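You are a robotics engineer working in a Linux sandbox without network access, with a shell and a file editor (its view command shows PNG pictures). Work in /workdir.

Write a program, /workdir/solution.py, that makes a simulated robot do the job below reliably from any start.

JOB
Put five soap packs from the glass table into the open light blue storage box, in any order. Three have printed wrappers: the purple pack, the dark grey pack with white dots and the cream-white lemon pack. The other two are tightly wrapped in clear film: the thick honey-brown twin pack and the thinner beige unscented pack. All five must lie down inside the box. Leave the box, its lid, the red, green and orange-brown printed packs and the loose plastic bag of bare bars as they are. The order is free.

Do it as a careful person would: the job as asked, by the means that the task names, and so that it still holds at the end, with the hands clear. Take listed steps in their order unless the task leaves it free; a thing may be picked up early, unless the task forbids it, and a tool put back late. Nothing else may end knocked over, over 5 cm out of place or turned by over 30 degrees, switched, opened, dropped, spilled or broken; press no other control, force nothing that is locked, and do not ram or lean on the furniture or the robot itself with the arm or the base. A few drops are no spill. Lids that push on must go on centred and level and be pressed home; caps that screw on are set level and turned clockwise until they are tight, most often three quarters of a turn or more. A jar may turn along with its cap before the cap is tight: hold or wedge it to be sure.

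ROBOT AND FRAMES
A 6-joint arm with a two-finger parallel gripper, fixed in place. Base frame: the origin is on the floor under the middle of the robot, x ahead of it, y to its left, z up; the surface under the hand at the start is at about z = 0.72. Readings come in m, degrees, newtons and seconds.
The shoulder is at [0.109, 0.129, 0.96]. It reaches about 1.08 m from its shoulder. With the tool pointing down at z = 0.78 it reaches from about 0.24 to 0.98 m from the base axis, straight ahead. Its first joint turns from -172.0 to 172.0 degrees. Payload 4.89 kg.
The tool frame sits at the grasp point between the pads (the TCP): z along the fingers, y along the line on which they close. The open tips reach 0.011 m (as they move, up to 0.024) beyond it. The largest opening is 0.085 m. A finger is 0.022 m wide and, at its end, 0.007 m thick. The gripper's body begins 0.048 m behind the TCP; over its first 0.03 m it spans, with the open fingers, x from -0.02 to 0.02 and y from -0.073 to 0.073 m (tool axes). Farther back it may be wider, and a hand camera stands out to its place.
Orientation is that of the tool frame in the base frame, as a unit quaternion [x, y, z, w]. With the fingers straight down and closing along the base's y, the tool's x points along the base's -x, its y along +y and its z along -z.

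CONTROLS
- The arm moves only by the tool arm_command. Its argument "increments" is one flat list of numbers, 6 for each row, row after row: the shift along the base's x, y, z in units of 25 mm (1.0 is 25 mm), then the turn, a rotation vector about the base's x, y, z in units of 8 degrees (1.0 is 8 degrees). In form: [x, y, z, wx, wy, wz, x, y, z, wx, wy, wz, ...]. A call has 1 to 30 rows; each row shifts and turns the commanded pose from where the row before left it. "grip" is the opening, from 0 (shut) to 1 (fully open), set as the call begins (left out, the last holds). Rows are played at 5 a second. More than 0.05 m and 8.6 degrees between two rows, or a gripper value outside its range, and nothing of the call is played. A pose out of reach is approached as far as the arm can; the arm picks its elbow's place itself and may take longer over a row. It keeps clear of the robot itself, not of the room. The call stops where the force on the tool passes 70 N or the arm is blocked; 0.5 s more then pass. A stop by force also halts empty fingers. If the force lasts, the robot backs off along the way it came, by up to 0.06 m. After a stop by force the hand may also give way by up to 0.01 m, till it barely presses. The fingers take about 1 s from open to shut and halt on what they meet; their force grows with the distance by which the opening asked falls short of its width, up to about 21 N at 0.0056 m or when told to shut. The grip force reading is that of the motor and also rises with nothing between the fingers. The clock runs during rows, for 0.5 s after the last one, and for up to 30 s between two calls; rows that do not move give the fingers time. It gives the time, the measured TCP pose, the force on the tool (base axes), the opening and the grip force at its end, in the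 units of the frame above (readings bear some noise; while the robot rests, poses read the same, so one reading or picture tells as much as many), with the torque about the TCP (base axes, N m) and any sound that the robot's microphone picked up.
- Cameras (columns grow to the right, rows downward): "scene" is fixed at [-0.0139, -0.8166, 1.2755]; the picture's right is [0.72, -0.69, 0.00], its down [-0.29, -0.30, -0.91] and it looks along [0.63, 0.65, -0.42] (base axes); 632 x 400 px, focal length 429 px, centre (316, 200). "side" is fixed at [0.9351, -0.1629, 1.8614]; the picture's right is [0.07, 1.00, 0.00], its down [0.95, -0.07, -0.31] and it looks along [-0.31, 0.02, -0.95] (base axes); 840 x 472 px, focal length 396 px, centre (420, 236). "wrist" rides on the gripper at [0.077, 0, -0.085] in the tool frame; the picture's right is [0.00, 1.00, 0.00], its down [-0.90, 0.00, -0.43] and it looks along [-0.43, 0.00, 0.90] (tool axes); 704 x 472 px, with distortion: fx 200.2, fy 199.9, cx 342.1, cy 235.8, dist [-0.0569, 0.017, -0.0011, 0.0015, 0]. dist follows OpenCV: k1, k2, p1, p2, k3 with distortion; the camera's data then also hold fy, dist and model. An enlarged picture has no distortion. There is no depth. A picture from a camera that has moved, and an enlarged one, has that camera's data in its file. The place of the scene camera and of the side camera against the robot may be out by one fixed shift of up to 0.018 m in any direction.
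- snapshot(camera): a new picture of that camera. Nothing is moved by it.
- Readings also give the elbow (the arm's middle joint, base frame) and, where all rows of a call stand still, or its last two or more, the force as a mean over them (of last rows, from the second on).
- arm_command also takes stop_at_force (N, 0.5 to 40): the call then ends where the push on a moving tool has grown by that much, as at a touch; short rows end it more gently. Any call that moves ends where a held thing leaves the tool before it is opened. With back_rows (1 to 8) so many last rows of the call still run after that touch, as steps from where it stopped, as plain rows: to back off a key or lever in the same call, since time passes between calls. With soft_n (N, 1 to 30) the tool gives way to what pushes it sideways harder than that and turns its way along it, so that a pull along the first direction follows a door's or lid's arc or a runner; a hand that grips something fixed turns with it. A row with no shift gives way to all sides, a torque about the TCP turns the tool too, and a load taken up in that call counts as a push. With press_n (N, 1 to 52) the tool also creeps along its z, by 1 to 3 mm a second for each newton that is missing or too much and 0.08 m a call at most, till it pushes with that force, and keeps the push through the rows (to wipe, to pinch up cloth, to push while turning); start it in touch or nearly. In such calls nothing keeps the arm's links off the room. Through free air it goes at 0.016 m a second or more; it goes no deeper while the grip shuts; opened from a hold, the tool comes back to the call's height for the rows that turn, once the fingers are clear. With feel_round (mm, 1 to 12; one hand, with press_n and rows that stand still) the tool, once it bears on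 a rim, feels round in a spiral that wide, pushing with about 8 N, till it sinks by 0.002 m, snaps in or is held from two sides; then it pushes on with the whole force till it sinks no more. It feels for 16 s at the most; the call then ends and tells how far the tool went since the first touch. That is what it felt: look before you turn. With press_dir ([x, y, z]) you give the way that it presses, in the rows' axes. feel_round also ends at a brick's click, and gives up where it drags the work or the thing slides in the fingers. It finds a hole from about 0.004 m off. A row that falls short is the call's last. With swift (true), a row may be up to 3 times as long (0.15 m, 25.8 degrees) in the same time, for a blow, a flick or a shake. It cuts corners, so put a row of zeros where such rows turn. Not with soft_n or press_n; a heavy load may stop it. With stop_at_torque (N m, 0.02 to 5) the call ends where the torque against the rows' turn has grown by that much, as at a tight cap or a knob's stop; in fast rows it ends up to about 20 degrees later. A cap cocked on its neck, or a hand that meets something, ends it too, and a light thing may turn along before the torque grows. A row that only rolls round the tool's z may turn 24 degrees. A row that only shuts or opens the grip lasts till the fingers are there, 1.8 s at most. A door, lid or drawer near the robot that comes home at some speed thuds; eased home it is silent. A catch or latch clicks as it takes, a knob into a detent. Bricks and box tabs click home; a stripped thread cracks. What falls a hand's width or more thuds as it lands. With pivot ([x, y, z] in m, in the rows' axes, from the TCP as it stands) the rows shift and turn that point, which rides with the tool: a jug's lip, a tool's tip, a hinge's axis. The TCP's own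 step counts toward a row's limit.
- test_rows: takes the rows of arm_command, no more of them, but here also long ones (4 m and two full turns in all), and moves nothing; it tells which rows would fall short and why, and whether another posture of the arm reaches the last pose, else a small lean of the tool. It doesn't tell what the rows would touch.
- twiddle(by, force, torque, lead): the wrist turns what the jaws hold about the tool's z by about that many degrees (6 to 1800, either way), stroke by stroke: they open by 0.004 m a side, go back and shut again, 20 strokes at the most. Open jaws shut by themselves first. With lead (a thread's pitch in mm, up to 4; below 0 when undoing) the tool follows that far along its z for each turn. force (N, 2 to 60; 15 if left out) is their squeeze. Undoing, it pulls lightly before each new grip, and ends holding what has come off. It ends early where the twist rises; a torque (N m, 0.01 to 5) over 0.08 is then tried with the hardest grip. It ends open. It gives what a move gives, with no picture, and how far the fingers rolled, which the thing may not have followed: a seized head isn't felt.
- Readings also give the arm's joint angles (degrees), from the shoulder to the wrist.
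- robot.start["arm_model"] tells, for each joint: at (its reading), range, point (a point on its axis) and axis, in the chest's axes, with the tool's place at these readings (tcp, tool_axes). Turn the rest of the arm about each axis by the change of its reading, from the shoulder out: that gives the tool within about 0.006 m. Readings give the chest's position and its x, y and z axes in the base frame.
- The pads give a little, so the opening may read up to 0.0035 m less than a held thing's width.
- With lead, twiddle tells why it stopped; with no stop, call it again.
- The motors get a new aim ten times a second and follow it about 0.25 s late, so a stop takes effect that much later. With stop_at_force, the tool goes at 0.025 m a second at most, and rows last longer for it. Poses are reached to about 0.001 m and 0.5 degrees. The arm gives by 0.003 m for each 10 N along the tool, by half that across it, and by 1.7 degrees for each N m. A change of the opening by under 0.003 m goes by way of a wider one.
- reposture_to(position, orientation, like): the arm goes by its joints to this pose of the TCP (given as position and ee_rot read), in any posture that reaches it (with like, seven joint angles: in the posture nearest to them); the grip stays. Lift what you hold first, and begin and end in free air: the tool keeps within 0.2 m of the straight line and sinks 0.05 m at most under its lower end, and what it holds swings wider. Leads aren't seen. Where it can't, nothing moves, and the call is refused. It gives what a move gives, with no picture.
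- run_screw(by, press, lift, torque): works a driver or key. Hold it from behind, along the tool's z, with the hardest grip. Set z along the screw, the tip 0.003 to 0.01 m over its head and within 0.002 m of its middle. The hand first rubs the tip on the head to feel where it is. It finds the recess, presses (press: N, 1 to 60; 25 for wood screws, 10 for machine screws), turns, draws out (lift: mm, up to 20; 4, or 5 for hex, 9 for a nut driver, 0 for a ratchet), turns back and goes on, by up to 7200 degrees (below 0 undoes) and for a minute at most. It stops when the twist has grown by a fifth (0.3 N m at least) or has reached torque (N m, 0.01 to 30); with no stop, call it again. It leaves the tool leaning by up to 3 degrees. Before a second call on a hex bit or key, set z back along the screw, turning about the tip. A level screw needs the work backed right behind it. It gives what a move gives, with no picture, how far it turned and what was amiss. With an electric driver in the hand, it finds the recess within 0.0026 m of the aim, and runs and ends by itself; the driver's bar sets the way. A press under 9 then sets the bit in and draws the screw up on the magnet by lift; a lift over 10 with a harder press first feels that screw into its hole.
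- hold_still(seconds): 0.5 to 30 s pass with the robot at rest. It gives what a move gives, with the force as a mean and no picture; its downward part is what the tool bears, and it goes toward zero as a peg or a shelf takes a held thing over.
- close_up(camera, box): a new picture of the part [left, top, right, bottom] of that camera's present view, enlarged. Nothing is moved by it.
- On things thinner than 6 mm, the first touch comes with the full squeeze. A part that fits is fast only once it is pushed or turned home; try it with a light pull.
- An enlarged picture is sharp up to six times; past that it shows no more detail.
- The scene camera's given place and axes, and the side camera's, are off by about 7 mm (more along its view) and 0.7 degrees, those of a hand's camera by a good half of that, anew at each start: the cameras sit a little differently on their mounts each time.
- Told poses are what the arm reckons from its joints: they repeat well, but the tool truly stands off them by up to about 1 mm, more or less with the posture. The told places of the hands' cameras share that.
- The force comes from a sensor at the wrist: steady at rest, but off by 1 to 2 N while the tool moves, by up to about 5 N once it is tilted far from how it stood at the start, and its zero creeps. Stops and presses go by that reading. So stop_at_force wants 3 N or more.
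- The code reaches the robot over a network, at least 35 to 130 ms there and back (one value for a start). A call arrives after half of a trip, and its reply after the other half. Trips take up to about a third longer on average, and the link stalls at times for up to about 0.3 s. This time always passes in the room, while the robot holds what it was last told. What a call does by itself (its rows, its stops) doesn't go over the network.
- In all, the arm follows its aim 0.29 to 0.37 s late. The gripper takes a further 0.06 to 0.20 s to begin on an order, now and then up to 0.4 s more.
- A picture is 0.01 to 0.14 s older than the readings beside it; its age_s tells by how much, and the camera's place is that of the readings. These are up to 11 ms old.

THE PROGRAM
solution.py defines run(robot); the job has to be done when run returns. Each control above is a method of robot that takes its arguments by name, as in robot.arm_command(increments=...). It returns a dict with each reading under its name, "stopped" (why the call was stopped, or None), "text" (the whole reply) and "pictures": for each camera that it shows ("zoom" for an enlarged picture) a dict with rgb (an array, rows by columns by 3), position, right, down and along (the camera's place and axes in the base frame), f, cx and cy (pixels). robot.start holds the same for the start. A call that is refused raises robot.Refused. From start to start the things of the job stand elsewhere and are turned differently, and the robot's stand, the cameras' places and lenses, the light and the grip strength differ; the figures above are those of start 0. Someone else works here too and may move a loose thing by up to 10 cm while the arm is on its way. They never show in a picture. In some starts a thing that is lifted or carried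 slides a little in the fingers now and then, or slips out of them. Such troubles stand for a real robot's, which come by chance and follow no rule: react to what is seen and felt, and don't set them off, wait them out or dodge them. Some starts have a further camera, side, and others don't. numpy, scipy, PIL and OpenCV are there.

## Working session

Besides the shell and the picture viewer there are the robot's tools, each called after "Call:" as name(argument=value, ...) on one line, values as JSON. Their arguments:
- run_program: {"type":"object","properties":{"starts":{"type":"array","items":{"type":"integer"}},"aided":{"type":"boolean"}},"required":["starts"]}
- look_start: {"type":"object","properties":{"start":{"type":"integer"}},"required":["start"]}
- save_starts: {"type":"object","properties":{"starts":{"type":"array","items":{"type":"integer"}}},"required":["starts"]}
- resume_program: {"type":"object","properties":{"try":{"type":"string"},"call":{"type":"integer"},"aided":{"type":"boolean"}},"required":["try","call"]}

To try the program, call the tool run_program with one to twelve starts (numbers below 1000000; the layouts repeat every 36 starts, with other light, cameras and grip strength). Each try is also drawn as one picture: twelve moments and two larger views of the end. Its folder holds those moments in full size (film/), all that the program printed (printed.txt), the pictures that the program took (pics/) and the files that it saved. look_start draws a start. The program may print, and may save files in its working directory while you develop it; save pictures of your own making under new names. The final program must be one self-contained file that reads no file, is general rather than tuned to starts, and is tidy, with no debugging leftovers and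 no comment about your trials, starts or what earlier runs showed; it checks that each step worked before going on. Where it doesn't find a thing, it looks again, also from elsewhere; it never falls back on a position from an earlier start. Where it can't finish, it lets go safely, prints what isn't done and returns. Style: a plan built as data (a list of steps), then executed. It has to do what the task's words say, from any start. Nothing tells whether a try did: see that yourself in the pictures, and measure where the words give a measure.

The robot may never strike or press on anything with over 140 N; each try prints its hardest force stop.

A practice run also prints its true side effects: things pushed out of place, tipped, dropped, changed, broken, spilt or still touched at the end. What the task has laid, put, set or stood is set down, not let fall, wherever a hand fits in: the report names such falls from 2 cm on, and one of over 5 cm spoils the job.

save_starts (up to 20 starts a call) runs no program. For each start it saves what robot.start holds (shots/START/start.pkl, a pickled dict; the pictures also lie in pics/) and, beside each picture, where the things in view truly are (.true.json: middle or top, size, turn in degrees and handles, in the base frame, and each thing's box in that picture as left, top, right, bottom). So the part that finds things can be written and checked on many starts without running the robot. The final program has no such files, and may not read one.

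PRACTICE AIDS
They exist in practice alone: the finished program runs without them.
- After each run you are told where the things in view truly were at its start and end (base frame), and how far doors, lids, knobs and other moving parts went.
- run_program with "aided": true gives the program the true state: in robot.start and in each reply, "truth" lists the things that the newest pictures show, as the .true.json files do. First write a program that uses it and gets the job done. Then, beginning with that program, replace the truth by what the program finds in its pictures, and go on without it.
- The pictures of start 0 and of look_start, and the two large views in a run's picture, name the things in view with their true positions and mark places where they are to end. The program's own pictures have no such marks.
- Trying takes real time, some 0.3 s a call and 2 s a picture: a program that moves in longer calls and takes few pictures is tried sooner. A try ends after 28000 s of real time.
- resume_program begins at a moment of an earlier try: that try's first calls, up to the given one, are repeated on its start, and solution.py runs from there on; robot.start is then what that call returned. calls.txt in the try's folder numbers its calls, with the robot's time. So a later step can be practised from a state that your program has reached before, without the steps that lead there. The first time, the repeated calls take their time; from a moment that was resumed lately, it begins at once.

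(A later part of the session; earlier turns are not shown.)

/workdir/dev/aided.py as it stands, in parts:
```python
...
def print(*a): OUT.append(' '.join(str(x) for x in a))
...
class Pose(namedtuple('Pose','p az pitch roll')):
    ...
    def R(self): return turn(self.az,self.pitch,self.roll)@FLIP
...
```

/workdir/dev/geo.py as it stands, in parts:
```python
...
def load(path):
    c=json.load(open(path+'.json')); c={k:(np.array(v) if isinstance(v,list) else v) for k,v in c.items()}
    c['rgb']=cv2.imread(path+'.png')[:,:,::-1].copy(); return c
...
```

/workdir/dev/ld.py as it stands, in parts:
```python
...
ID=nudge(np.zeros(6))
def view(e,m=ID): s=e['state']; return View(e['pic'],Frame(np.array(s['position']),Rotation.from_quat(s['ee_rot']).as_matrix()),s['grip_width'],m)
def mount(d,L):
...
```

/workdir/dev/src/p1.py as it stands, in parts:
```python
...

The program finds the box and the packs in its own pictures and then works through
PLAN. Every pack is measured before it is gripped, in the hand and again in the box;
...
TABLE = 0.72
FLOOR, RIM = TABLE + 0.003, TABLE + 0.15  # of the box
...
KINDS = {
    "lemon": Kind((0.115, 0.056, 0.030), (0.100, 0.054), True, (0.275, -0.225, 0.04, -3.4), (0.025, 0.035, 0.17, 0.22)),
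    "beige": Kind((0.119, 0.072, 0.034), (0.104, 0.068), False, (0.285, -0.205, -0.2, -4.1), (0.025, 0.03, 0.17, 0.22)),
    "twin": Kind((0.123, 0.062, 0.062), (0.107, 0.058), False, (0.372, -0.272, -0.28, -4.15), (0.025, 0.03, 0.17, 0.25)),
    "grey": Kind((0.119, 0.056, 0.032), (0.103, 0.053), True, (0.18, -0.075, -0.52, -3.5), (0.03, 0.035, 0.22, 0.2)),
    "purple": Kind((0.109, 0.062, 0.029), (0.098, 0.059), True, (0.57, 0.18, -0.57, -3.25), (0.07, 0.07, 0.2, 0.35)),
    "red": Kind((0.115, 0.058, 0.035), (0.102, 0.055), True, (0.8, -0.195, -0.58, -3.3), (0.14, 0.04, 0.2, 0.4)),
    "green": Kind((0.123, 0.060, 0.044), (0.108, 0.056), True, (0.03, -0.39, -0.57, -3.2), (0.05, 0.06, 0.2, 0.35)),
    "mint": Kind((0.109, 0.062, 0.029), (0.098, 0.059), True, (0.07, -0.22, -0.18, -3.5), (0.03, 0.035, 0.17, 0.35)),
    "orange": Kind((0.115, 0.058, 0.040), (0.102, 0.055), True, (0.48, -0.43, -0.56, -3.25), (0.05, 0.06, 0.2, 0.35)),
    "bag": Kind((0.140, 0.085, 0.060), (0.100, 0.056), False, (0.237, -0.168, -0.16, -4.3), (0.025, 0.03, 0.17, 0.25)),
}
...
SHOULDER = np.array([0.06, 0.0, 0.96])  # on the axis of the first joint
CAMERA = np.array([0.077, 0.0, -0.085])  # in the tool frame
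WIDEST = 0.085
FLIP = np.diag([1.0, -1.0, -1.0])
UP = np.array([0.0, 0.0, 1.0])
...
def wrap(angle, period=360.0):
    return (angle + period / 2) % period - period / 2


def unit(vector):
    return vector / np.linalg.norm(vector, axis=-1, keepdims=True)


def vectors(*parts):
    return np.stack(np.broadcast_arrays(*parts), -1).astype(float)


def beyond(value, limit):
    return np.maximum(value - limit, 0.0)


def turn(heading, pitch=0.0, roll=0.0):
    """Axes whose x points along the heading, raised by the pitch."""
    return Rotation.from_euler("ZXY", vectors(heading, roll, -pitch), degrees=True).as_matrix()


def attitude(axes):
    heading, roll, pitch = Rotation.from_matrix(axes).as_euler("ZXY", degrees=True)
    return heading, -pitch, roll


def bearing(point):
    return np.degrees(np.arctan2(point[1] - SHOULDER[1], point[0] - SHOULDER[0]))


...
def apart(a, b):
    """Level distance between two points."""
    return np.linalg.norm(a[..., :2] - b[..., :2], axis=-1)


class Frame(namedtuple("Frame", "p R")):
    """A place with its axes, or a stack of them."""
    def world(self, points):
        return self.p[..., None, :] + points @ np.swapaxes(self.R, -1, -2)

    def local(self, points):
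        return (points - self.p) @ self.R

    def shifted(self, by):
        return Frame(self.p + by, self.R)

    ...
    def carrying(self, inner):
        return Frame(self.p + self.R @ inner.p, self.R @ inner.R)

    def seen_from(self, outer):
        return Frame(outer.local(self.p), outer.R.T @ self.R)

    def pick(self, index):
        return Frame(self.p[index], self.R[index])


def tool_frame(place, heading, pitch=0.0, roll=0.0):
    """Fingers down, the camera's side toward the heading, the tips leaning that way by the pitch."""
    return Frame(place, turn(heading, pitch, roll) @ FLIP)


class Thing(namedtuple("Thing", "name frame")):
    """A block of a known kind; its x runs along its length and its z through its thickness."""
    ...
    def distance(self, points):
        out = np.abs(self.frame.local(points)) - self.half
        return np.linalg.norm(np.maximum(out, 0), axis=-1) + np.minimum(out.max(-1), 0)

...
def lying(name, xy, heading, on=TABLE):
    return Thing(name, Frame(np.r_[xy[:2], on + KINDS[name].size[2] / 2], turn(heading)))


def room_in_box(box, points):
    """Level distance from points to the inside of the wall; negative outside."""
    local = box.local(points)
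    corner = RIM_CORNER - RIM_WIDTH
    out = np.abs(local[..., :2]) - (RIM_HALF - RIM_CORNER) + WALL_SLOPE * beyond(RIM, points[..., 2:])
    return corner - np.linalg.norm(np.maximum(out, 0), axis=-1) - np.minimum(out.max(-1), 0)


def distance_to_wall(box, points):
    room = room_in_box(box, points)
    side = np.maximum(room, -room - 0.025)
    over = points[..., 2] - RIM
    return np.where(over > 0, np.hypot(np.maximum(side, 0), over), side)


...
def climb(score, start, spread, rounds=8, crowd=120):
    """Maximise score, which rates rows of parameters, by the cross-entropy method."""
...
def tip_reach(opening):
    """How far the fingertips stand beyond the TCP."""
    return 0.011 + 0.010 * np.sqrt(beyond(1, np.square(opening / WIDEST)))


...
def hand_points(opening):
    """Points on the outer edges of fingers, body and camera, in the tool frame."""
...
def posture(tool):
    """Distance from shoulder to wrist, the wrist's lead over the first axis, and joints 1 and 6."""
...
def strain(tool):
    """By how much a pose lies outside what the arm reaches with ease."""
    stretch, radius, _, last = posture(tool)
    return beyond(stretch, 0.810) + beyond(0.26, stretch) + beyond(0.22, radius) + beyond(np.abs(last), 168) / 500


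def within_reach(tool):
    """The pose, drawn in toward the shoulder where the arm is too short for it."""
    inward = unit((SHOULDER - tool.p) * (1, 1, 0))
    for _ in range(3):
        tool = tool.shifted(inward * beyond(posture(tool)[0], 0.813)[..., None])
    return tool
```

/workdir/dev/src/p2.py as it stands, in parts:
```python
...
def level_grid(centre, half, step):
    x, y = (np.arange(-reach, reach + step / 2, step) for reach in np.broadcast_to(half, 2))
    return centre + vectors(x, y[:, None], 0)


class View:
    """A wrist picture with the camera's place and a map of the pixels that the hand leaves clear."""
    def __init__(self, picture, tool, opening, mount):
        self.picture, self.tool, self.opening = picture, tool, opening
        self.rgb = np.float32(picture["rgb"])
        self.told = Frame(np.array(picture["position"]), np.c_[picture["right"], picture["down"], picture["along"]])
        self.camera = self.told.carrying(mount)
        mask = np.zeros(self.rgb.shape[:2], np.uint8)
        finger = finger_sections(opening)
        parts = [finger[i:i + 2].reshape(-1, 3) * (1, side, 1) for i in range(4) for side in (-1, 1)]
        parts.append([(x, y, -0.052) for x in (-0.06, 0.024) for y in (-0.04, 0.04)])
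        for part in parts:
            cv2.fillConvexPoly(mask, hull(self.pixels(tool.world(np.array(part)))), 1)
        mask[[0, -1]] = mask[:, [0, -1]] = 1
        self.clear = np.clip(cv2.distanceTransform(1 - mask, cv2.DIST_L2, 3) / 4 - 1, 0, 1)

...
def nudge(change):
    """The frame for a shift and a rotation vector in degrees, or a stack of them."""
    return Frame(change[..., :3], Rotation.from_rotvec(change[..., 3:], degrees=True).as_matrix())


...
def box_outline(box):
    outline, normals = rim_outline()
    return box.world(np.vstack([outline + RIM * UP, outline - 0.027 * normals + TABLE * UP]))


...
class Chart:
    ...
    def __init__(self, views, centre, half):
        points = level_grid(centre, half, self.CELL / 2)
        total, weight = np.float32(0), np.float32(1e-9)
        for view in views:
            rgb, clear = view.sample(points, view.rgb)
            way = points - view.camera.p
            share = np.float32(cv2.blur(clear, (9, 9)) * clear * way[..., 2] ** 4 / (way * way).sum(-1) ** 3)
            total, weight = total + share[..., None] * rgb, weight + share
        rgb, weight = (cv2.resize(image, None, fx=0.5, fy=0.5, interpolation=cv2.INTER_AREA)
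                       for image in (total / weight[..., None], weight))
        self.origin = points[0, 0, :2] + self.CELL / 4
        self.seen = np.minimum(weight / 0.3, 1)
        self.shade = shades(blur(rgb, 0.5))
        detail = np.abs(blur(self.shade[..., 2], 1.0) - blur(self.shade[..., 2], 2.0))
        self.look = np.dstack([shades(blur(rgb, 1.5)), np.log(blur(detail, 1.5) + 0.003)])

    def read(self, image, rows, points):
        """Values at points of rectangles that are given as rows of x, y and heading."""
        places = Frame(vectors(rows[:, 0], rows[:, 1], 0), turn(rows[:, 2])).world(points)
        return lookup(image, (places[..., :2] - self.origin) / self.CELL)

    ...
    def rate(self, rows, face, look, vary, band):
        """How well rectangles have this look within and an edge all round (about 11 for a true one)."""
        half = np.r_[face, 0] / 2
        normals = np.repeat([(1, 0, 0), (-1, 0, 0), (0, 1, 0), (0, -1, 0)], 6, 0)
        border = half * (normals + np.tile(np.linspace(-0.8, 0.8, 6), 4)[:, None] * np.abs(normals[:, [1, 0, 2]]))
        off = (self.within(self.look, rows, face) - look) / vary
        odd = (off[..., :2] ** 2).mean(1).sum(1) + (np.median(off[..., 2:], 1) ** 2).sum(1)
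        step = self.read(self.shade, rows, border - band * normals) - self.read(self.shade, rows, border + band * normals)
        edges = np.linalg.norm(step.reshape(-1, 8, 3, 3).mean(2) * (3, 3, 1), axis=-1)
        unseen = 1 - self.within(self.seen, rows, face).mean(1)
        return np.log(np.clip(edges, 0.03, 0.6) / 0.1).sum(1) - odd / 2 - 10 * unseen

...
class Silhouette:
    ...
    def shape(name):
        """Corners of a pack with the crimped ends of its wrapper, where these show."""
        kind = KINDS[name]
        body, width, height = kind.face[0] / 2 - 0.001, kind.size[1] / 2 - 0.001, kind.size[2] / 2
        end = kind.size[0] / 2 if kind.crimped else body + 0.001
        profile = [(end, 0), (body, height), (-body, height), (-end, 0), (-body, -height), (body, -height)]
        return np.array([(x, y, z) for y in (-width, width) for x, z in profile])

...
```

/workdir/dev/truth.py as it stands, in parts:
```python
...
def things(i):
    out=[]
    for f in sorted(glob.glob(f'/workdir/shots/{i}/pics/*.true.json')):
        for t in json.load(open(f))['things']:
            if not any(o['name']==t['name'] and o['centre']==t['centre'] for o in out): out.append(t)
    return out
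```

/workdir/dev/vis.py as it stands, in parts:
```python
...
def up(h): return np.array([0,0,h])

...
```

View /workdir/dev/a.png

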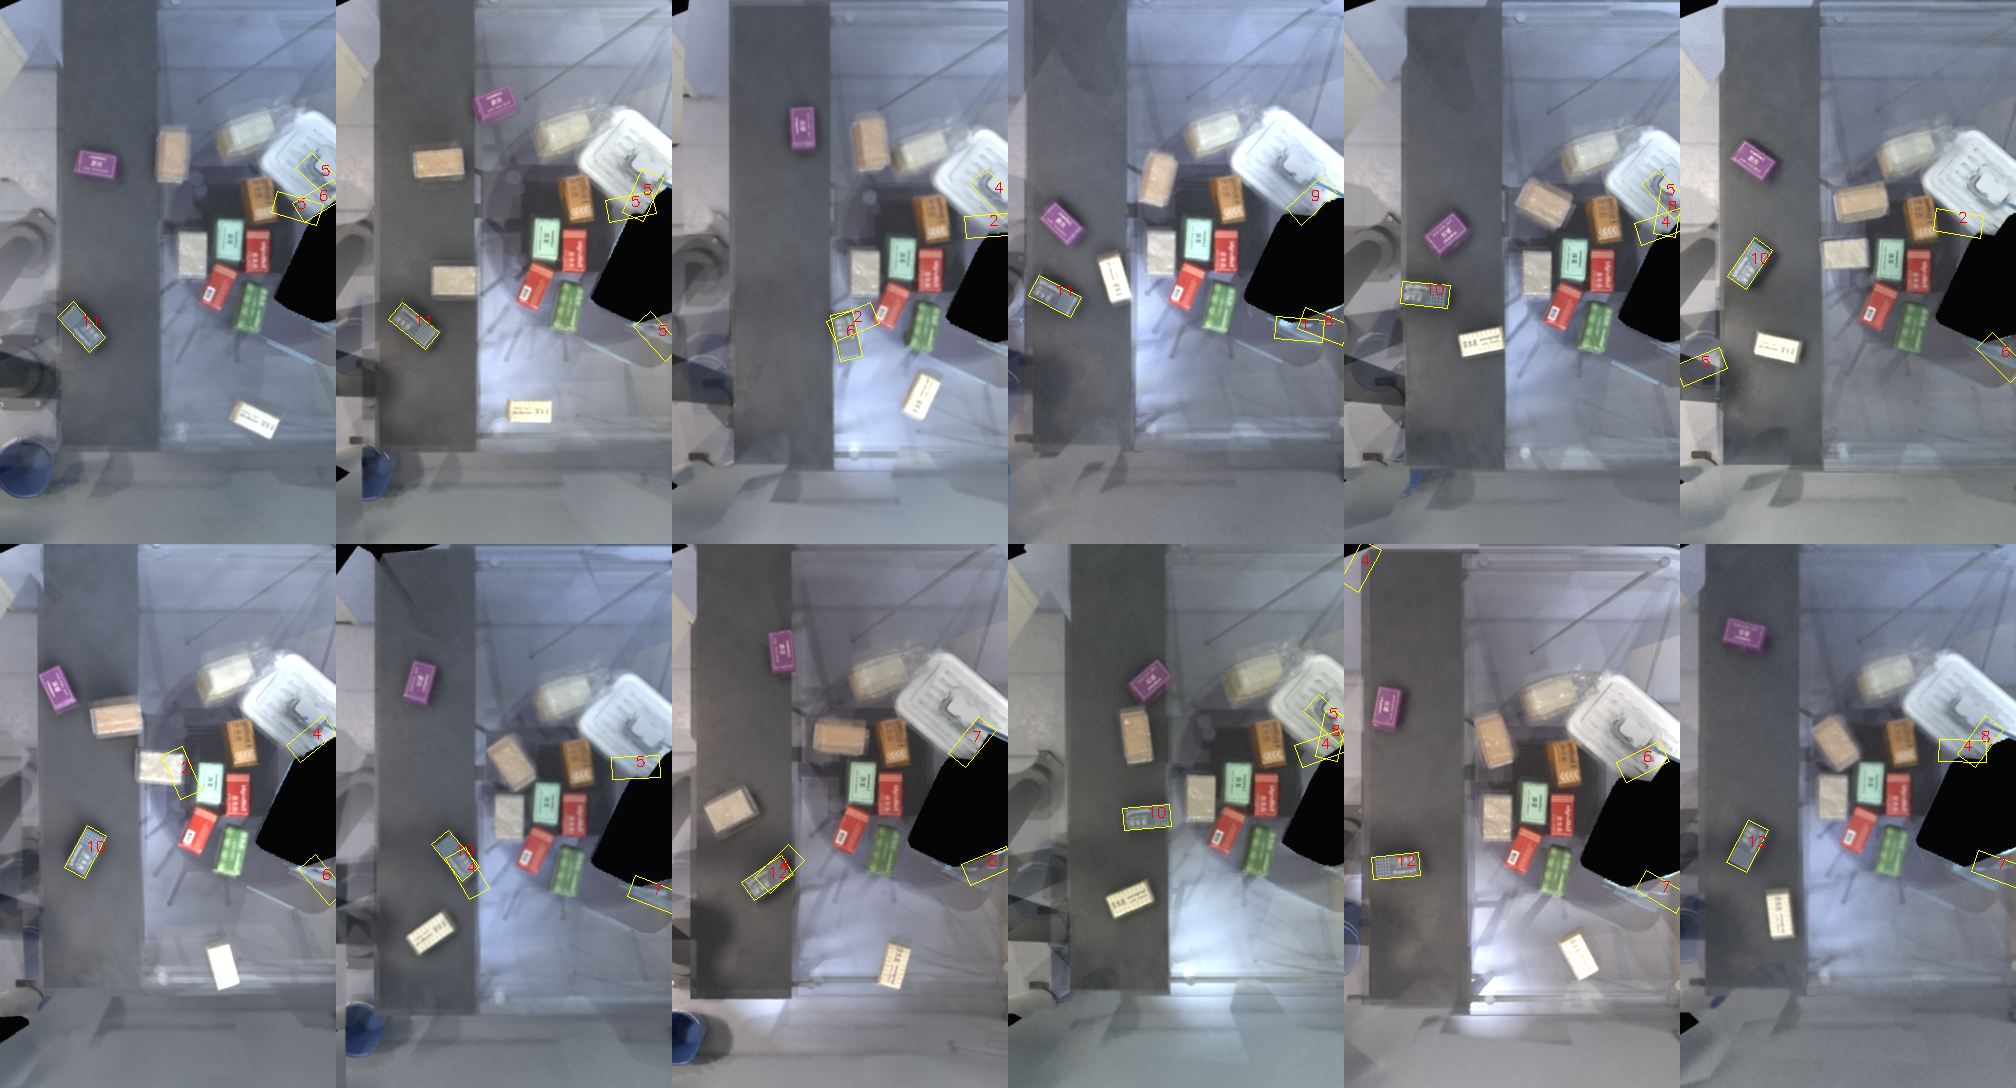

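```bash
cd /workdir/dev/src; python - <<'E'
s=open('p2.py').read()
s=s.replace('''        odd = (off[..., :2] ** 2).mean(1).sum(1) + (np.median(off[..., 2:], 1) ** 2).sum(1)
        step = self.read(self.shade, rows, border - band * normals) - self.read(self.shade, rows, border + band * normals)
''','''        odd = (off[..., :3] ** 2).mean(1).sum(1) + np.median(off[..., 3], 1) ** 2
        inner, outer = border - band * normals, border + band * normals
        step = self.read(self.shade, rows, inner) - self.read(self.shade, rows, outer)
        step *= (self.read(self.seen, rows, inner) * self.read(self.seen, rows, outer))[..., None]
''')
s=s.replace("self.seen = np.minimum(weight / 0.3, 1)","self.seen = cv2.erode(np.minimum(weight / 0.3, 1), np.ones((5, 5), np.uint8))")
s=s.replace('''    return box.world(np.vstack([outline + RIM * UP, outline - 0.027 * normals + TABLE * UP]))''','''    latches = [(x, y, z) for x in (-0.05, 0.05) for y in (-0.165, 0.165) for z in (RIM - 0.04, RIM)]
    return box.world(np.vstack([outline + 0.004 * normals + RIM * UP, outline - 0.023 * normals + TABLE * UP, latches]))''')
open('p2.py','w').write(s)
s=open('p1.py').read()
s=s.replace('-0.58, -3.3)','-0.57, -3.15)').replace('-0.57, -3.2)','-0.6, -3.15)').replace('-0.18, -3.5)','-0.19, -3.35)').replace('-0.56, -3.25)','-0.6, -3.2)').replace('-0.16, -4.3)','-0.16, -4.4)')
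open('p1.py','w').write(s)
E
cat > p3.py <<'E'


# ---------------------------------------------------------------- planning grasps and places

# pack: the held pack in the tool frame. width: what the fingers hold.
Hold = namedtuple("Hold", "pack width")
Grasp = namedtuple("Grasp", "tool opening way hold")


def lean_of(tool):
    """Angle of the fingers from straight down."""
    return np.degrees(np.arccos(np.clip(-tool.R[..., 2, 2], -1, 1)))


def clearance(points, box, things):
    """Least distance of each set of points from the table, the box's wall and the things."""
    gaps = [points[..., 2] - TABLE - 0.002, distance_to_wall(box, points) - 0.004]
    return np.min([gap.min(-1) for gap in gaps + [thing.distance(points) for thing in things]], 0)


def stance(pack):
    """The pack's axes and half sizes as a hand from above meets it: along, across the fingers, up."""
    steep = np.abs(pack.frame.R[2])
    across = 1 if steep[1] < 0.7 else 2
    along, upward = sorted({0, 1, 2} - {across}, key=lambda axis: steep[axis])
    x, z = pack.frame.R[:, along], pack.frame.R[:, upward] * np.sign(pack.frame.R[2, upward])
    return Frame(pack.frame.p, np.c_[x, np.cross(z, x), z]), pack.half[[along, across, upward]]


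def usual_bite(half):
    """How far the fingertips reach down the pack's sides."""
    return min(0.03, 2 * half[2] - 0.009)


def gripping(base, half, bite, lean, along=0.0, aside=0.0, twist=0.0, slant=0.0):
    """The tool frame for a grip on a pack that has this stance."""
    axes = turn(twist, lean, slant) @ FLIP
    place = vectors(along, aside, half[2] - bite) - tip_reach(2 * half[1]) * axes[..., 2]
    return Frame(base.p + place @ base.R.T, base.R @ axes)


def usual_hold(name, lean):
    pack = lying(name, (0, 0), 0)
    tool = gripping(pack.frame, pack.half, usual_bite(pack.half), lean)
    return Hold(Thing(name, pack.frame.seen_from(tool)), 2 * pack.half[1])


def plan_grasp(pack, best_lean, box, things, failed):
    """The grasp with room for the fingers that is nearest to the usual one and unlike the failed ones."""
    upright, half = stance(pack)
    near = [thing for thing in things if apart(thing.frame.p, pack.frame.p) < 0.2]
    deepest, plans = usual_bite(half), []
    for end in (0, 180):
        base = Frame(upright.p, upright.R @ turn(end))
        way = unit(UP - base.R[:, 1] * base.R[2, 1])
        for gap in (0.011, 0.007, 0.004):
            opening = min(WIDEST, 2 * (half[1] + gap))
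            hand = hand_points(opening)

            def rate(rows):
                bite, lean, along, aside, twist, slant = rows.T
                tool = gripping(base, half, *rows.T)
                points = tool.world(hand)
                room = np.minimum(clearance(points, box, near), clearance(points + 0.04 * way, box, []))
                play = opening / 2 - half[1] - np.abs(aside) - np.radians(0.011 * np.abs(twist) + bite * np.abs(slant))
                faults = (beyond(-0.003, room) + beyond(0.003, play) + beyond(bite, deepest) + beyond(0.012, bite)
                          + beyond(np.abs(along), half[0] - 0.015) + strain(tool) + beyond(lean_of(tool), 42) / 500
                          + beyond(np.abs(rows[:, 4:]), 12).sum(1) / 500)
                flaws = (3 * beyond(0.004, room) + beyond(0.008, play) + 0.4 * np.abs(along) + 0.5 * np.abs(aside)
                         + 0.7 * (deepest - bite) + (np.abs(lean - best_lean) + np.abs(twist) + np.abs(slant)) / 2000
                         + beyond(lean_of(tool), 25) / 2000 + strain(tool.shifted(0.06 * way))
                         + np.abs(posture(tool)[3] - 135) / 3e5)
                for other in failed:
                    flaws += 2 * beyond(0.012, np.linalg.norm(tool.p - other, axis=-1))
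                return -20 * faults - flaws

            row, value = climb(rate, (deepest, best_lean, 0, 0, 0, 0), (0.003, 8, 0.012, 0.002, 2, 2), 10, 80)
            hold = Hold(Thing(pack.name, pack.frame.seen_from(gripping(base, half, *row[:3]))), 2 * half[1])
            plans.append((value, Grasp(gripping(base, half, *row), opening, way, hold)))
            if value > -0.004:
                break
    value, grasp = max(plans, key=lambda plan: plan[0])
    return grasp if value > -0.12 else None


def resting_places(name, box, contents):
    """For a pack laid across the box: places along the box, the level there and the margin against tipping."""
    grid = level_grid(0, (0.05, 0.13), 0.002)
    heights = np.max([np.full(grid.shape[:2], FLOOR)] + [thing.heights(box.world(grid)) for thing in contents], 0)
    places = []
    for y in np.arange(-0.09, 0.0901, 0.002):
        under = np.abs(grid[:, 0, 1] - y) <= KINDS[name].size[1] / 2 + 0.002
        level = heights[under].max()
        bearers = grid[under][heights[under] > level - 0.007][:, :2] - (0, y)
        places.append((y, level, min(bearers.max(0).min(), -bearers.min(0).max())))
    return np.array(places).T


def setting_down(hold, xy, level, axes):
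    """Tool frames with these axes that have the held pack over xy, its lowest corner at the level."""
    corners = hold.pack.corners @ np.swapaxes(axes, -1, -2)
    middle = corners.mean(-2)
    return Frame(vectors(xy[..., 0] - middle[..., 0], xy[..., 1] - middle[..., 1], level - corners[..., 2].min(-1)), axes)


def tilt_when(hold, axes):
    broad = hold.pack.frame.R[:, hold.pack.half == hold.pack.half.min()]
    return np.degrees(np.arccos(np.minimum(np.abs(axes[..., 2, :] @ broad).max(-1), 1)))


def plan_place(hold, liked, box, contents, shunned):
    """A low, steady place in the box that the hand can reach: its rating, the tool frame and the level."""
    ys, levels, margins = resting_places(hold.pack.name, box, contents)
    hand, corners = hand_points(hold.width + 0.006), hold.pack.corners
    heading = attitude(box.R)[0]
    lean = attitude(FLIP @ hold.pack.frame.R.T @ turn(0))[1] if False else None
    height = 2 * hold.pack.half[2]

    def poses(rows):
        x, y, pitch, roll = rows.T
        spot = np.abs(y[:, None] - ys).argmin(1)
        return setting_down(hold, box.world(vectors(x, y, 0)), levels[spot], turn(heading, pitch, roll) @ FLIP), spot

    def rate(rows):
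        tool, spot = poses(rows)
        points, pack = tool.world(hand), tool.world(corners)
        wall_room, pack_room = distance_to_wall(box, points).min(1), room_in_box(box, pack).min(1)
        room = clearance(points[:, hand[:, 2] > -0.05], box, contents)
        at_rim = tool.shifted((RIM - levels[spot])[:, None] * UP)
        tilt = tilt_when(hold, tool.R)
        faults = (beyond(0.003, wall_room) + beyond(-0.002, room) + beyond(0.001, pack_room) + strain(tool)
                  + beyond(0.01, margins[spot]) + beyond(tilt, 23) / 500 + beyond(levels[spot] + height, RIM - 0.004))
        flaws = (levels[spot] - FLOOR + 2 * beyond(0.011, wall_room) + 2 * beyond(0.007, pack_room) + beyond(0.006, room)
                 + 0.5 * beyond(0.022, margins[spot]) + beyond(strain(at_rim), 0.012) + tilt / 2000
                 + 0.1 * np.abs(rows[:, 0]) + 0.1 * np.abs(rows[:, 1] - liked))
        for y in shunned:
            flaws += 6 * beyond(0.015, np.abs(rows[:, 1] - y))
        return -40 * faults - flaws

    pitches = np.arange(-10, 41, 2.0)
    level_pitch = pitches[np.argmin(tilt_when(hold, turn(0, pitches) @ FLIP))]
    rows = np.stack(np.meshgrid(0, ys[1::2], level_pitch, np.arange(-20, 21, 5)), -1).reshape(-1, 4)
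    row, value = climb(rate, rows[np.argmax(rate(rows))], (0.003, 0.003, 1, 3), 8, 80)
    tool, spot = poses(row[None])
    return value, tool.pick(0), levels[spot[0]]


def plan_relaying(hold, xy, box, things):
    """A tool frame that sets the held pack on the table at xy, as nearly flat as the hand allows."""
    hand = hand_points(min(WIDEST, hold.width + 0.02))
    near = [thing for thing in things if apart(thing.frame.p, xy) < 0.25]

    def poses(rows):
        return setting_down(hold, xy, TABLE, turn(*rows.T) @ FLIP)

    def rate(rows):
        tool = poses(rows)
        faults = beyond(0.002, clearance(tool.world(hand), box, near)) + strain(tool) + beyond(lean_of(tool), 48) / 500
        return -20 * faults - tilt_when(hold, tool.R) / 1000 - np.abs(posture(tool)[3] - 120) / 1e5

    rows = np.stack(np.meshgrid(np.arange(0, 360, 20), *[np.arange(-45, 46, 15)] * 2), -1).reshape(-1, 3)
    row, _ = climb(rate, rows[np.argmax(rate(rows))], (10, 6, 6))
    return poses(row[None]).pick(0)


def looking_down(point, heading, offset):
    """A tool frame that has the camera over the point, by this offset ahead and to the left."""
    plans = []
    for turned in (0, 180, 90, -90):
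        for pitch in (12, 16, 20, 25, 30):
            axes = turn(heading + turned, pitch) @ FLIP
            tool = Frame(np.r_[point[:2], RIM + 0.16] - axes @ CAMERA, axes)
            both = max(strain(tool.shifted(turn(heading + turned) @ [-0.01, side, 0])) for side in (-0.07, 0.07))
            cost = 10 * both + pitch / 1000 + (0.03 if turned % 180 else 0) + abs(posture(tool)[3] - 135) / 1e4
            plans.append((cost, tool.shifted(turn(heading + turned) @ [*offset, 0])))
    return min(plans, key=lambda plan: plan[0])[1]


# ---------------------------------------------------------------- moving the arm

class Trouble(Exception):
    """A step did not work out."""


class Slipped(Trouble):
    """The held pack has left the fingers."""


class Arm:
    def __init__(self, robot):
        self.robot, self.state = robot, robot.start
        self.mount = nudge(np.zeros(6))
        self.hold = None

    @property
    def tool(self):
        return Frame(np.array(self.state["position"]), Rotation.from_quat(self.state["ee_rot"]).as_matrix())

    @property
    def opening(self):
        return self.state["grip_width"]

    def look(self):
        picture = self.robot.snapshot(camera="wrist")["pictures"]["wrist"]
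        return View(picture, self.tool, self.opening, self.mount)

    def follow(self, path, **options):
        """Play a stack of tool frames as rows; False if the arm was stopped on the way."""
        for first in range(0, len(path.p), 30):
            here, part = self.tool, path.pick(slice(first, first + 30))
            shifts = np.diff(np.vstack([here.p, part.p]), axis=0)
            turns = Rotation.from_matrix(part.R) * Rotation.from_matrix([here.R, *part.R[:-1]]).inv()
            rows = np.hstack([shifts / 0.025, turns.as_rotvec(degrees=True) / 8])
            try:
                self.state = self.robot.arm_command(increments=rows.ravel().tolist(), **options)
            except self.robot.Refused as refusal:
                raise Trouble(f"a move was refused: {refusal}") from refusal
            stop = self.state["stopped"] or ""
            if self.hold and ("left the tool" in stop or self.opening < self.hold.width - 0.01):
                raise Slipped("it slipped out of the fingers")
            if stop:
                return False
        return True

    def route(self, goal):
        """Closely spaced frames from here to the goal, round the shoulder and within the last joint's range."""
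        def measures(tool):
            heading, pitch, roll = attitude(tool.R @ FLIP)
            _, _, first, last = posture(tool)
            unwound = first + 180 - last
            return apart(tool.p, SHOULDER), bearing(tool.p), tool.p[2], unwound + wrap(heading - unwound), pitch, roll

        radius, angle, z, heading, pitch, roll = np.linspace(measures(self.tool), measures(goal), 300).T
        places = SHOULDER * (1, 1, 0) + vectors(radius * np.cos(np.radians(angle)), radius * np.sin(np.radians(angle)), z)
        return tool_frame(places, heading, pitch, roll)

    def glide(self, route, stride, **options):
        """Follow a route with a gentle start and end, in rows of at most this length."""
        route = within_reach(route)
        turns = Rotation.from_matrix(route.R[1:]) * Rotation.from_matrix(route.R[:-1]).inv()
        effort = np.maximum(np.linalg.norm(np.diff(route.p, axis=0), axis=1) / stride, np.degrees(turns.magnitude()) / 7)
        effort = np.r_[0, np.cumsum(effort)]
        share = np.linspace(0, 1, int(1.3 * effort[-1]) + 2)[1:]
        marks = np.searchsorted(effort, effort[-1] * (share + np.sin(np.pi * share / 2) ** 2) / 2)
        if not self.follow(route.pick(np.minimum(np.r_[marks, len(effort)], len(effort) - 1)), **options):
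            raise Trouble(f"the arm was stopped: {self.state['stopped']}")

    def move(self, goal, stride=0.04, **options):
        self.glide(self.route(goal), stride, **options)

    def feel(self, goal, stride):
        """Go straight toward the goal till something is touched; returns what is left of the way."""
        here = self.tool
        count = int(np.linalg.norm(goal.p - here.p) / stride) + 1
        places = np.linspace(here.p, goal.p, count + 1)[1:]
        self.follow(within_reach(Frame(places, np.tile(goal.R, (count, 1, 1)))), stop_at_force=4)
        return self.tool.p[2] - goal.p[2]

    def set_opening(self, width, rows=3):
        here = self.tool
        self.follow(Frame(np.tile(here.p, (rows, 1)), np.tile(here.R, (rows, 1, 1))), grip=min(width / WIDEST, 1.0))
E
sed -i '/if False else None/d' p3.py
cd ..; cat > t5.py <<'E'
from ld import *
boxes=set()
for i in range(36):
    import json,glob
    for f in glob.glob(f'/workdir/shots/{i}/pics/*scene*.true.json'):
        T=json.load(open(f)); T=T if isinstance(T,list) else list(T.values())[0]
        for t in T:
            if t['name']=='storage box': boxes.add((*t['centre'][:2],t['yaw']+90))
print(boxes)
for x,y,a in sorted(boxes):
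    B=Frame(np.array([x,y,0]),turn(a)); contents=[lying('red',B.world(np.array([[0,s,0]]))[0],a,FLOOR) for s in (-.0705,.0705)]; print(x,y,a)
    for name,liked in (('lemon',0),('beige',-.04),('twin',.06),('grey',-.04),('purple',.06)):
        t0=time.time(); P=[(plan_place(usual_hold(name,l),liked,B,contents,[]),l) for l in (4,8,12,16)]
        (v,tool,level),l=max(P,key=lambda p:p[0][0]); h=usual_hold(name,l); pk=Thing(name,tool.carrying(h.pack.frame)); H=tool.world(hand_points(h.width+.006))
        print('  %7s v %.3f lean %d'%(name,v+level-FLOOR,l),'at',B.local(pk.frame.p)[:2]*1000,'level %.3f'%level,'att',np.array(attitude(tool.R@FLIP)),'wall %.1f pack %.1f things %.1f stretch %.3f rim %.3f j6 %.0f  %.1fs'%(distance_to_wall(B,H).min()*1000,room_in_box(B,pk.corners).min()*1000,min(c.distance(H).min() for c in contents)*1000,posture(tool)[0],posture(tool.shifted(UP*(RIM-level)))[0],posture(tool)[3],time.time()-t0))
        contents.append(lying(name,pk.frame.p,a,level))
E
python t5.py
```

```text
Traceback (most recent call last):
  File "/workdir/dev/t5.py", line 7, in <module>
    for t in T:
             ^
TypeError: 'float' object is not iterable
```

```bash
cd /workdir/dev; head -c 500 /workdir/shots/0/pics/*scene*.true.json; sed -i "s/list(T.values())\[0\]/[v for v in T.values() if isinstance(v,list)][0]/" t5.py; python t5.py
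```

```text
{"time_s": 0.0, "things": [{"name": "twin soap pack", "centre": [0.579, -0.454, 0.751], "size": [0.123, 0.062, 0.062], "yaw": 91.0, "tilt": 0, "foot_top_z": [0.72, 0.782], "box": [367, 262, 436, 320]}, {"name": "storage box", "centre": [0.903, -0.18, 0.795], "size": [0.322, 0.19, 0.15], "yaw": -65.0, "tilt": 0, "foot_top_z": [0.72, 0.87], "box": [331, 145, 452, 223]}, {"name": "soap pack", "centre": [0.644, 0.168, 0.735], "size": [0.115, 0.056, 0.03], "yaw": 111.0, "tilt": 0, "foot_top_z": [0.72{(0.865, -0.553, -20.0), (1.003, -0.18, 25.0), (1.003, -0.28, 25.0), (0.953, -0.23, 25.0), (1.003, -0.23, 25.0), (0.953, -0.18, 25.0), (0.953, -0.28, 25.0), (0.903, -0.23, 25.0), (0.903, -0.18, 25.0)}
0.865 -0.553 -20.0
    lemon v -0.025 lean 8 at [-0.3 -3.6] level 0.723 att [-20.   10.5 -16.2] wall 6.5 pack 6.9 things -0.9 stretch 0.809 rim 0.823 j6 157  0.1s
    beige v -0.009 lean 12 at [ 2.3 21.6] level 0.758 att [-20.   12.3  -5.3] wall 11.0 pack 7.0 things 7.3 stretch 0.809 rim 0.822 j6 158  0.2s
     twin v -0.023 lean 16 at [  0.6 -64.2] level 0.758 att [-20.   14.1 -19.6] wall 11.0 pack 7.1 things 5.2 stretch 0.808 rim 0.822 j6 153  0.2s
     grey v -0.006 lean 16 at [ 0.  15.1] level 0.792 att [-20.  16.  -0.] wall 11.5 pack 13.8 things 6.3 stretch 0.799 rim 0.810 j6 158  0.2s
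   purple v -0.004 lean 16 at [ 0.  20.8] level 0.824 att [-20.  16.  -0.] wall 40.6 pack 23.2 things 10.0 stretch 0.801 rim 0.808 j6 158  0.2s
0.903 -0.23 25.0
    lemon v -0.011 lean 12 at [0.3 0.1] level 0.723 att [25.   9.3  0.4] wall 9.7 pack 6.9 things -0.5 stretch 0.733 rim 0.752 j6 129  0.1s
    beige v 0.000 lean 8 at [ -0. -40.] level 0.758 att [25.  8.  0.] wall 12.4 pack 9.3 things 8.8 stretch 0.766 rim 0.782 j6 128  0.2s
     twin v -0.001 lean 4 at [ 0.1 54.5] level 0.758 att [25.  4. -0.] wall 11.4 pack 7.2 things 14.9 stretch 0.719 rim 0.741 j6 133  0.2s
     grey v 0.000 lean 4 at [ -0. -40.] level 0.792 att [25.  4.  0.] wall 30.4 pack 13.9 things 9.1 stretch 0.783 rim 0.796 j6 128  0.2s
   purple v 0.000 lean 4 at [ 0. 60.] level 0.820 att [25.  4.  0.] wall 11.1 pack 22.7 things 10.1 stretch 0.722 rim 0.732 j6 133  0.2s
0.903 -0.18 25.0
    lemon v -0.011 lean 12 at [0.3 0.1] level 0.723 att [25.   9.3  0.4] wall 9.7 pack 6.9 things -0.5 stretch 0.720 rim 0.739 j6 132  0.1s
    beige v 0.000 lean 8 at [ -0. -40.] level 0.758 att [25.  8.  0.] wall 12.4 pack 9.3 things 8.8 stretch 0.751 rim 0.767 j6 131  0.2s
     twin v -0.001 lean 4 at [ 0.1 54.5] level 0.758 att [25.  4. -0.] wall 11.4 pack 7.2 things 14.9 stretch 0.709 rim 0.731 j6 136  0.2s
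     grey v 0.000 lean 4 at [ -0. -40.] level 0.792 att [25.  4.  0.] wall 30.4 pack 13.9 things 9.1 stretch 0.768 rim 0.782 j6 131  0.2s
   purple v 0.000 lean 4 at [ 0. 60.] level 0.820 att [25.  4.  0.] wall 11.1 pack 22.7 things 10.1 stretch 0.712 rim 0.722 j6 136  0.2s
0.953 -0.28 25.0
    lemon v -0.011 lean 12 at [0.3 0.1] level 0.723 att [25.   9.3  0.4] wall 9.7 pack 6.9 things -0.5 stretch 0.797 rim 0.815 j6 128  0.1s
    beige v -0.005 lean 8 at [-0.  -4.8] level 0.753 att [25.  10.6 -0. ] wall 11.6 pack 8.6 things 6.0 stretch 0.797 rim 0.812 j6 127  0.2s
     twin v -0.005 lean 8 at [ 1.1 63.1] level 0.758 att [25.   3.7  7.1] wall 10.9 pack 7.5 things 6.2 stretch 0.800 rim 0.822 j6 130  0.2s
     grey v -0.002 lean 12 at [  0.1 -18.8] level 0.787 att [25. 12. -0.] wall 15.9 pack 13.2 things 7.4 stretch 0.805 rim 0.817 j6 127  0.2s
   purple v 0.000 lean 4 at [ 0. 60.] level 0.820 att [25.  4.  0.] wall 11.1 pack 22.7 things 11.4 stretch 0.782 rim 0.792 j6 131  0.2s
0.953 -0.23 25.0
    lemon v -0.011 lean 12 at [0.3 0.1] level 0.723 att [25.   9.3  0.4] wall 9.7 pack 6.9 things -0.5 stretch 0.782 rim 0.800 j6 131  0.1s
    beige v -0.000 lean 12 at [  2.1 -39.9] level 0.758 att [25.  11.9  0. ] wall 11.0 pack 7.1 things 8.1 stretch 0.803 rim 0.817 j6 129  0.2s
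     twin v -0.001 lean 4 at [ 0.1 54.5] level 0.758 att [25.  4. -0.] wall 11.4 pack 7.2 things 14.8 stretch 0.768 rim 0.789 j6 134  0.2s
     grey v 0.000 lean 16 at [ -0. -40.] level 0.792 att [25. 16.  0.] wall 11.5 pack 13.9 things 6.9 stretch 0.790 rim 0.801 j6 128  0.2s
   purple v 0.000 lean 4 at [ 0. 60.] level 0.820 att [25.  4.  0.] wall 11.1 pack 22.7 things 10.1 stretch 0.770 rim 0.780 j6 134  0.2s
0.953 -0.18 25.0
    lemon v -0.011 lean 12 at [0.3 0.1] level 0.723 att [25.   9.3  0.4] wall 9.7 pack 6.9 things -0.5 stretch 0.769 rim 0.787 j6 134  0.1s
    beige v 0.000 lean 8 at [ -0. -40.] level 0.758 att [25.  8.  0.] wall 12.4 pack 9.3 things 8.8 stretch 0.800 rim 0.815 j6 132  0.2s
     twin v -0.001 lean 4 at [ 0.1 54.5] level 0.758 att [25.  4. -0.] wall 11.4 pack 7.2 things 14.9 stretch 0.759 rim 0.779 j6 137  0.2s
     grey v 0.000 lean 8 at [ -0. -40.] level 0.792 att [25.  8.  0.] wall 26.6 pack 13.9 things 8.4 stretch 0.803 rim 0.815 j6 132  0.2s
   purple v 0.000 lean 4 at [ 0. 60.] level 0.820 att [25.  4.  0.] wall 11.1 pack 22.7 things 10.1 stretch 0.761 rim 0.771 j6 137  0.2s
1.003 -0.28 25.0
    lemon v -0.019 lean 8 at [-0.3 -2.8] level 0.723 att [ 25.    9.2 -14. ] wall 9.4 pack 6.6 things -1.7 stretch 0.809 rim 0.822 j6 130  0.1s
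    beige v -0.011 lean 8 at [ 1.3 -4.8] level 0.753 att [ 25.   11.7 -12.6] wall 11.3 pack 7.3 things 5.6 stretch 0.809 rim 0.821 j6 129  0.2s
     twin v -0.012 lean 12 at [-0.6 63.1] level 0.758 att [25.  15.   6.5] wall 8.9 pack 7.2 things 2.8 stretch 0.804 rim 0.823 j6 130  0.2s
     grey v -0.008 lean 12 at [  2.1 -19. ] level 0.787 att [25.  18.  -9.8] wall 11.0 pack 11.4 things 6.7 stretch 0.809 rim 0.819 j6 128  0.2s
   purple v -0.000 lean 12 at [ 0.1 59.7] level 0.820 att [25. 12. -0.] wall 11.1 pack 22.6 things 10.0 stretch 0.802 rim 0.811 j6 131  0.2s
1.003 -0.23 25.0
    lemon v -0.015 lean 12 at [ 0.3 -1.2] level 0.723 att [25.   9.2 -9.2] wall 9.7 pack 6.9 things -1.1 stretch 0.807 rim 0.822 j6 132  0.2s
    beige v -0.008 lean 8 at [ 1.5 -0.4] level 0.753 att [25.  11.9 -6.4] wall 11.1 pack 7.2 things 5.9 stretch 0.807 rim 0.821 j6 132  0.2s
     twin v -0.016 lean 12 at [-0.4 67.1] level 0.758 att [25.  14.5 11.1] wall 9.7 pack 6.0 things 1.2 stretch 0.802 rim 0.822 j6 133  0.2s
     grey v -0.005 lean 16 at [  4.7 -14.8] level 0.787 att [25.  17.6 -3.5] wall 11.1 pack 8.5 things 7.4 stretch 0.810 rim 0.820 j6 131  0.2s
   purple v 0.000 lean 8 at [ 0. 60.] level 0.820 att [25.  8.  0.] wall 11.0 pack 22.7 things 8.8 stretch 0.804 rim 0.813 j6 135  0.2s
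1.003 -0.18 25.0
    lemon v -0.013 lean 12 at [ 0.4 -0.9] level 0.723 att [25.   9.3 -5.2] wall 9.7 pack 6.9 things -0.7 stretch 0.805 rim 0.821 j6 135  0.1s
    beige v -0.005 lean 12 at [  1.6 -12.9] level 0.758 att [25.  11.9 -4.3] wall 11.0 pack 7.7 things 11.8 stretch 0.808 rim 0.822 j6 134  0.2s
     twin v -0.006 lean 4 at [-3.2 55.1] level 0.758 att [25.  13.5  0.1] wall 11.8 pack 8.2 things 5.9 stretch 0.771 rim 0.790 j6 137  0.2s
     grey v -0.002 lean 16 at [  0.2 -25.8] level 0.792 att [25.  16.6 -1. ] wall 11.1 pack 13.7 things 7.0 stretch 0.810 rim 0.820 j6 133  0.2s
   purple v 0.000 lean 8 at [ 0. 60.] level 0.820 att [25.  8.  0.] wall 11.0 pack 22.7 things 9.7 stretch 0.795 rim 0.804 j6 138  0.2s
```

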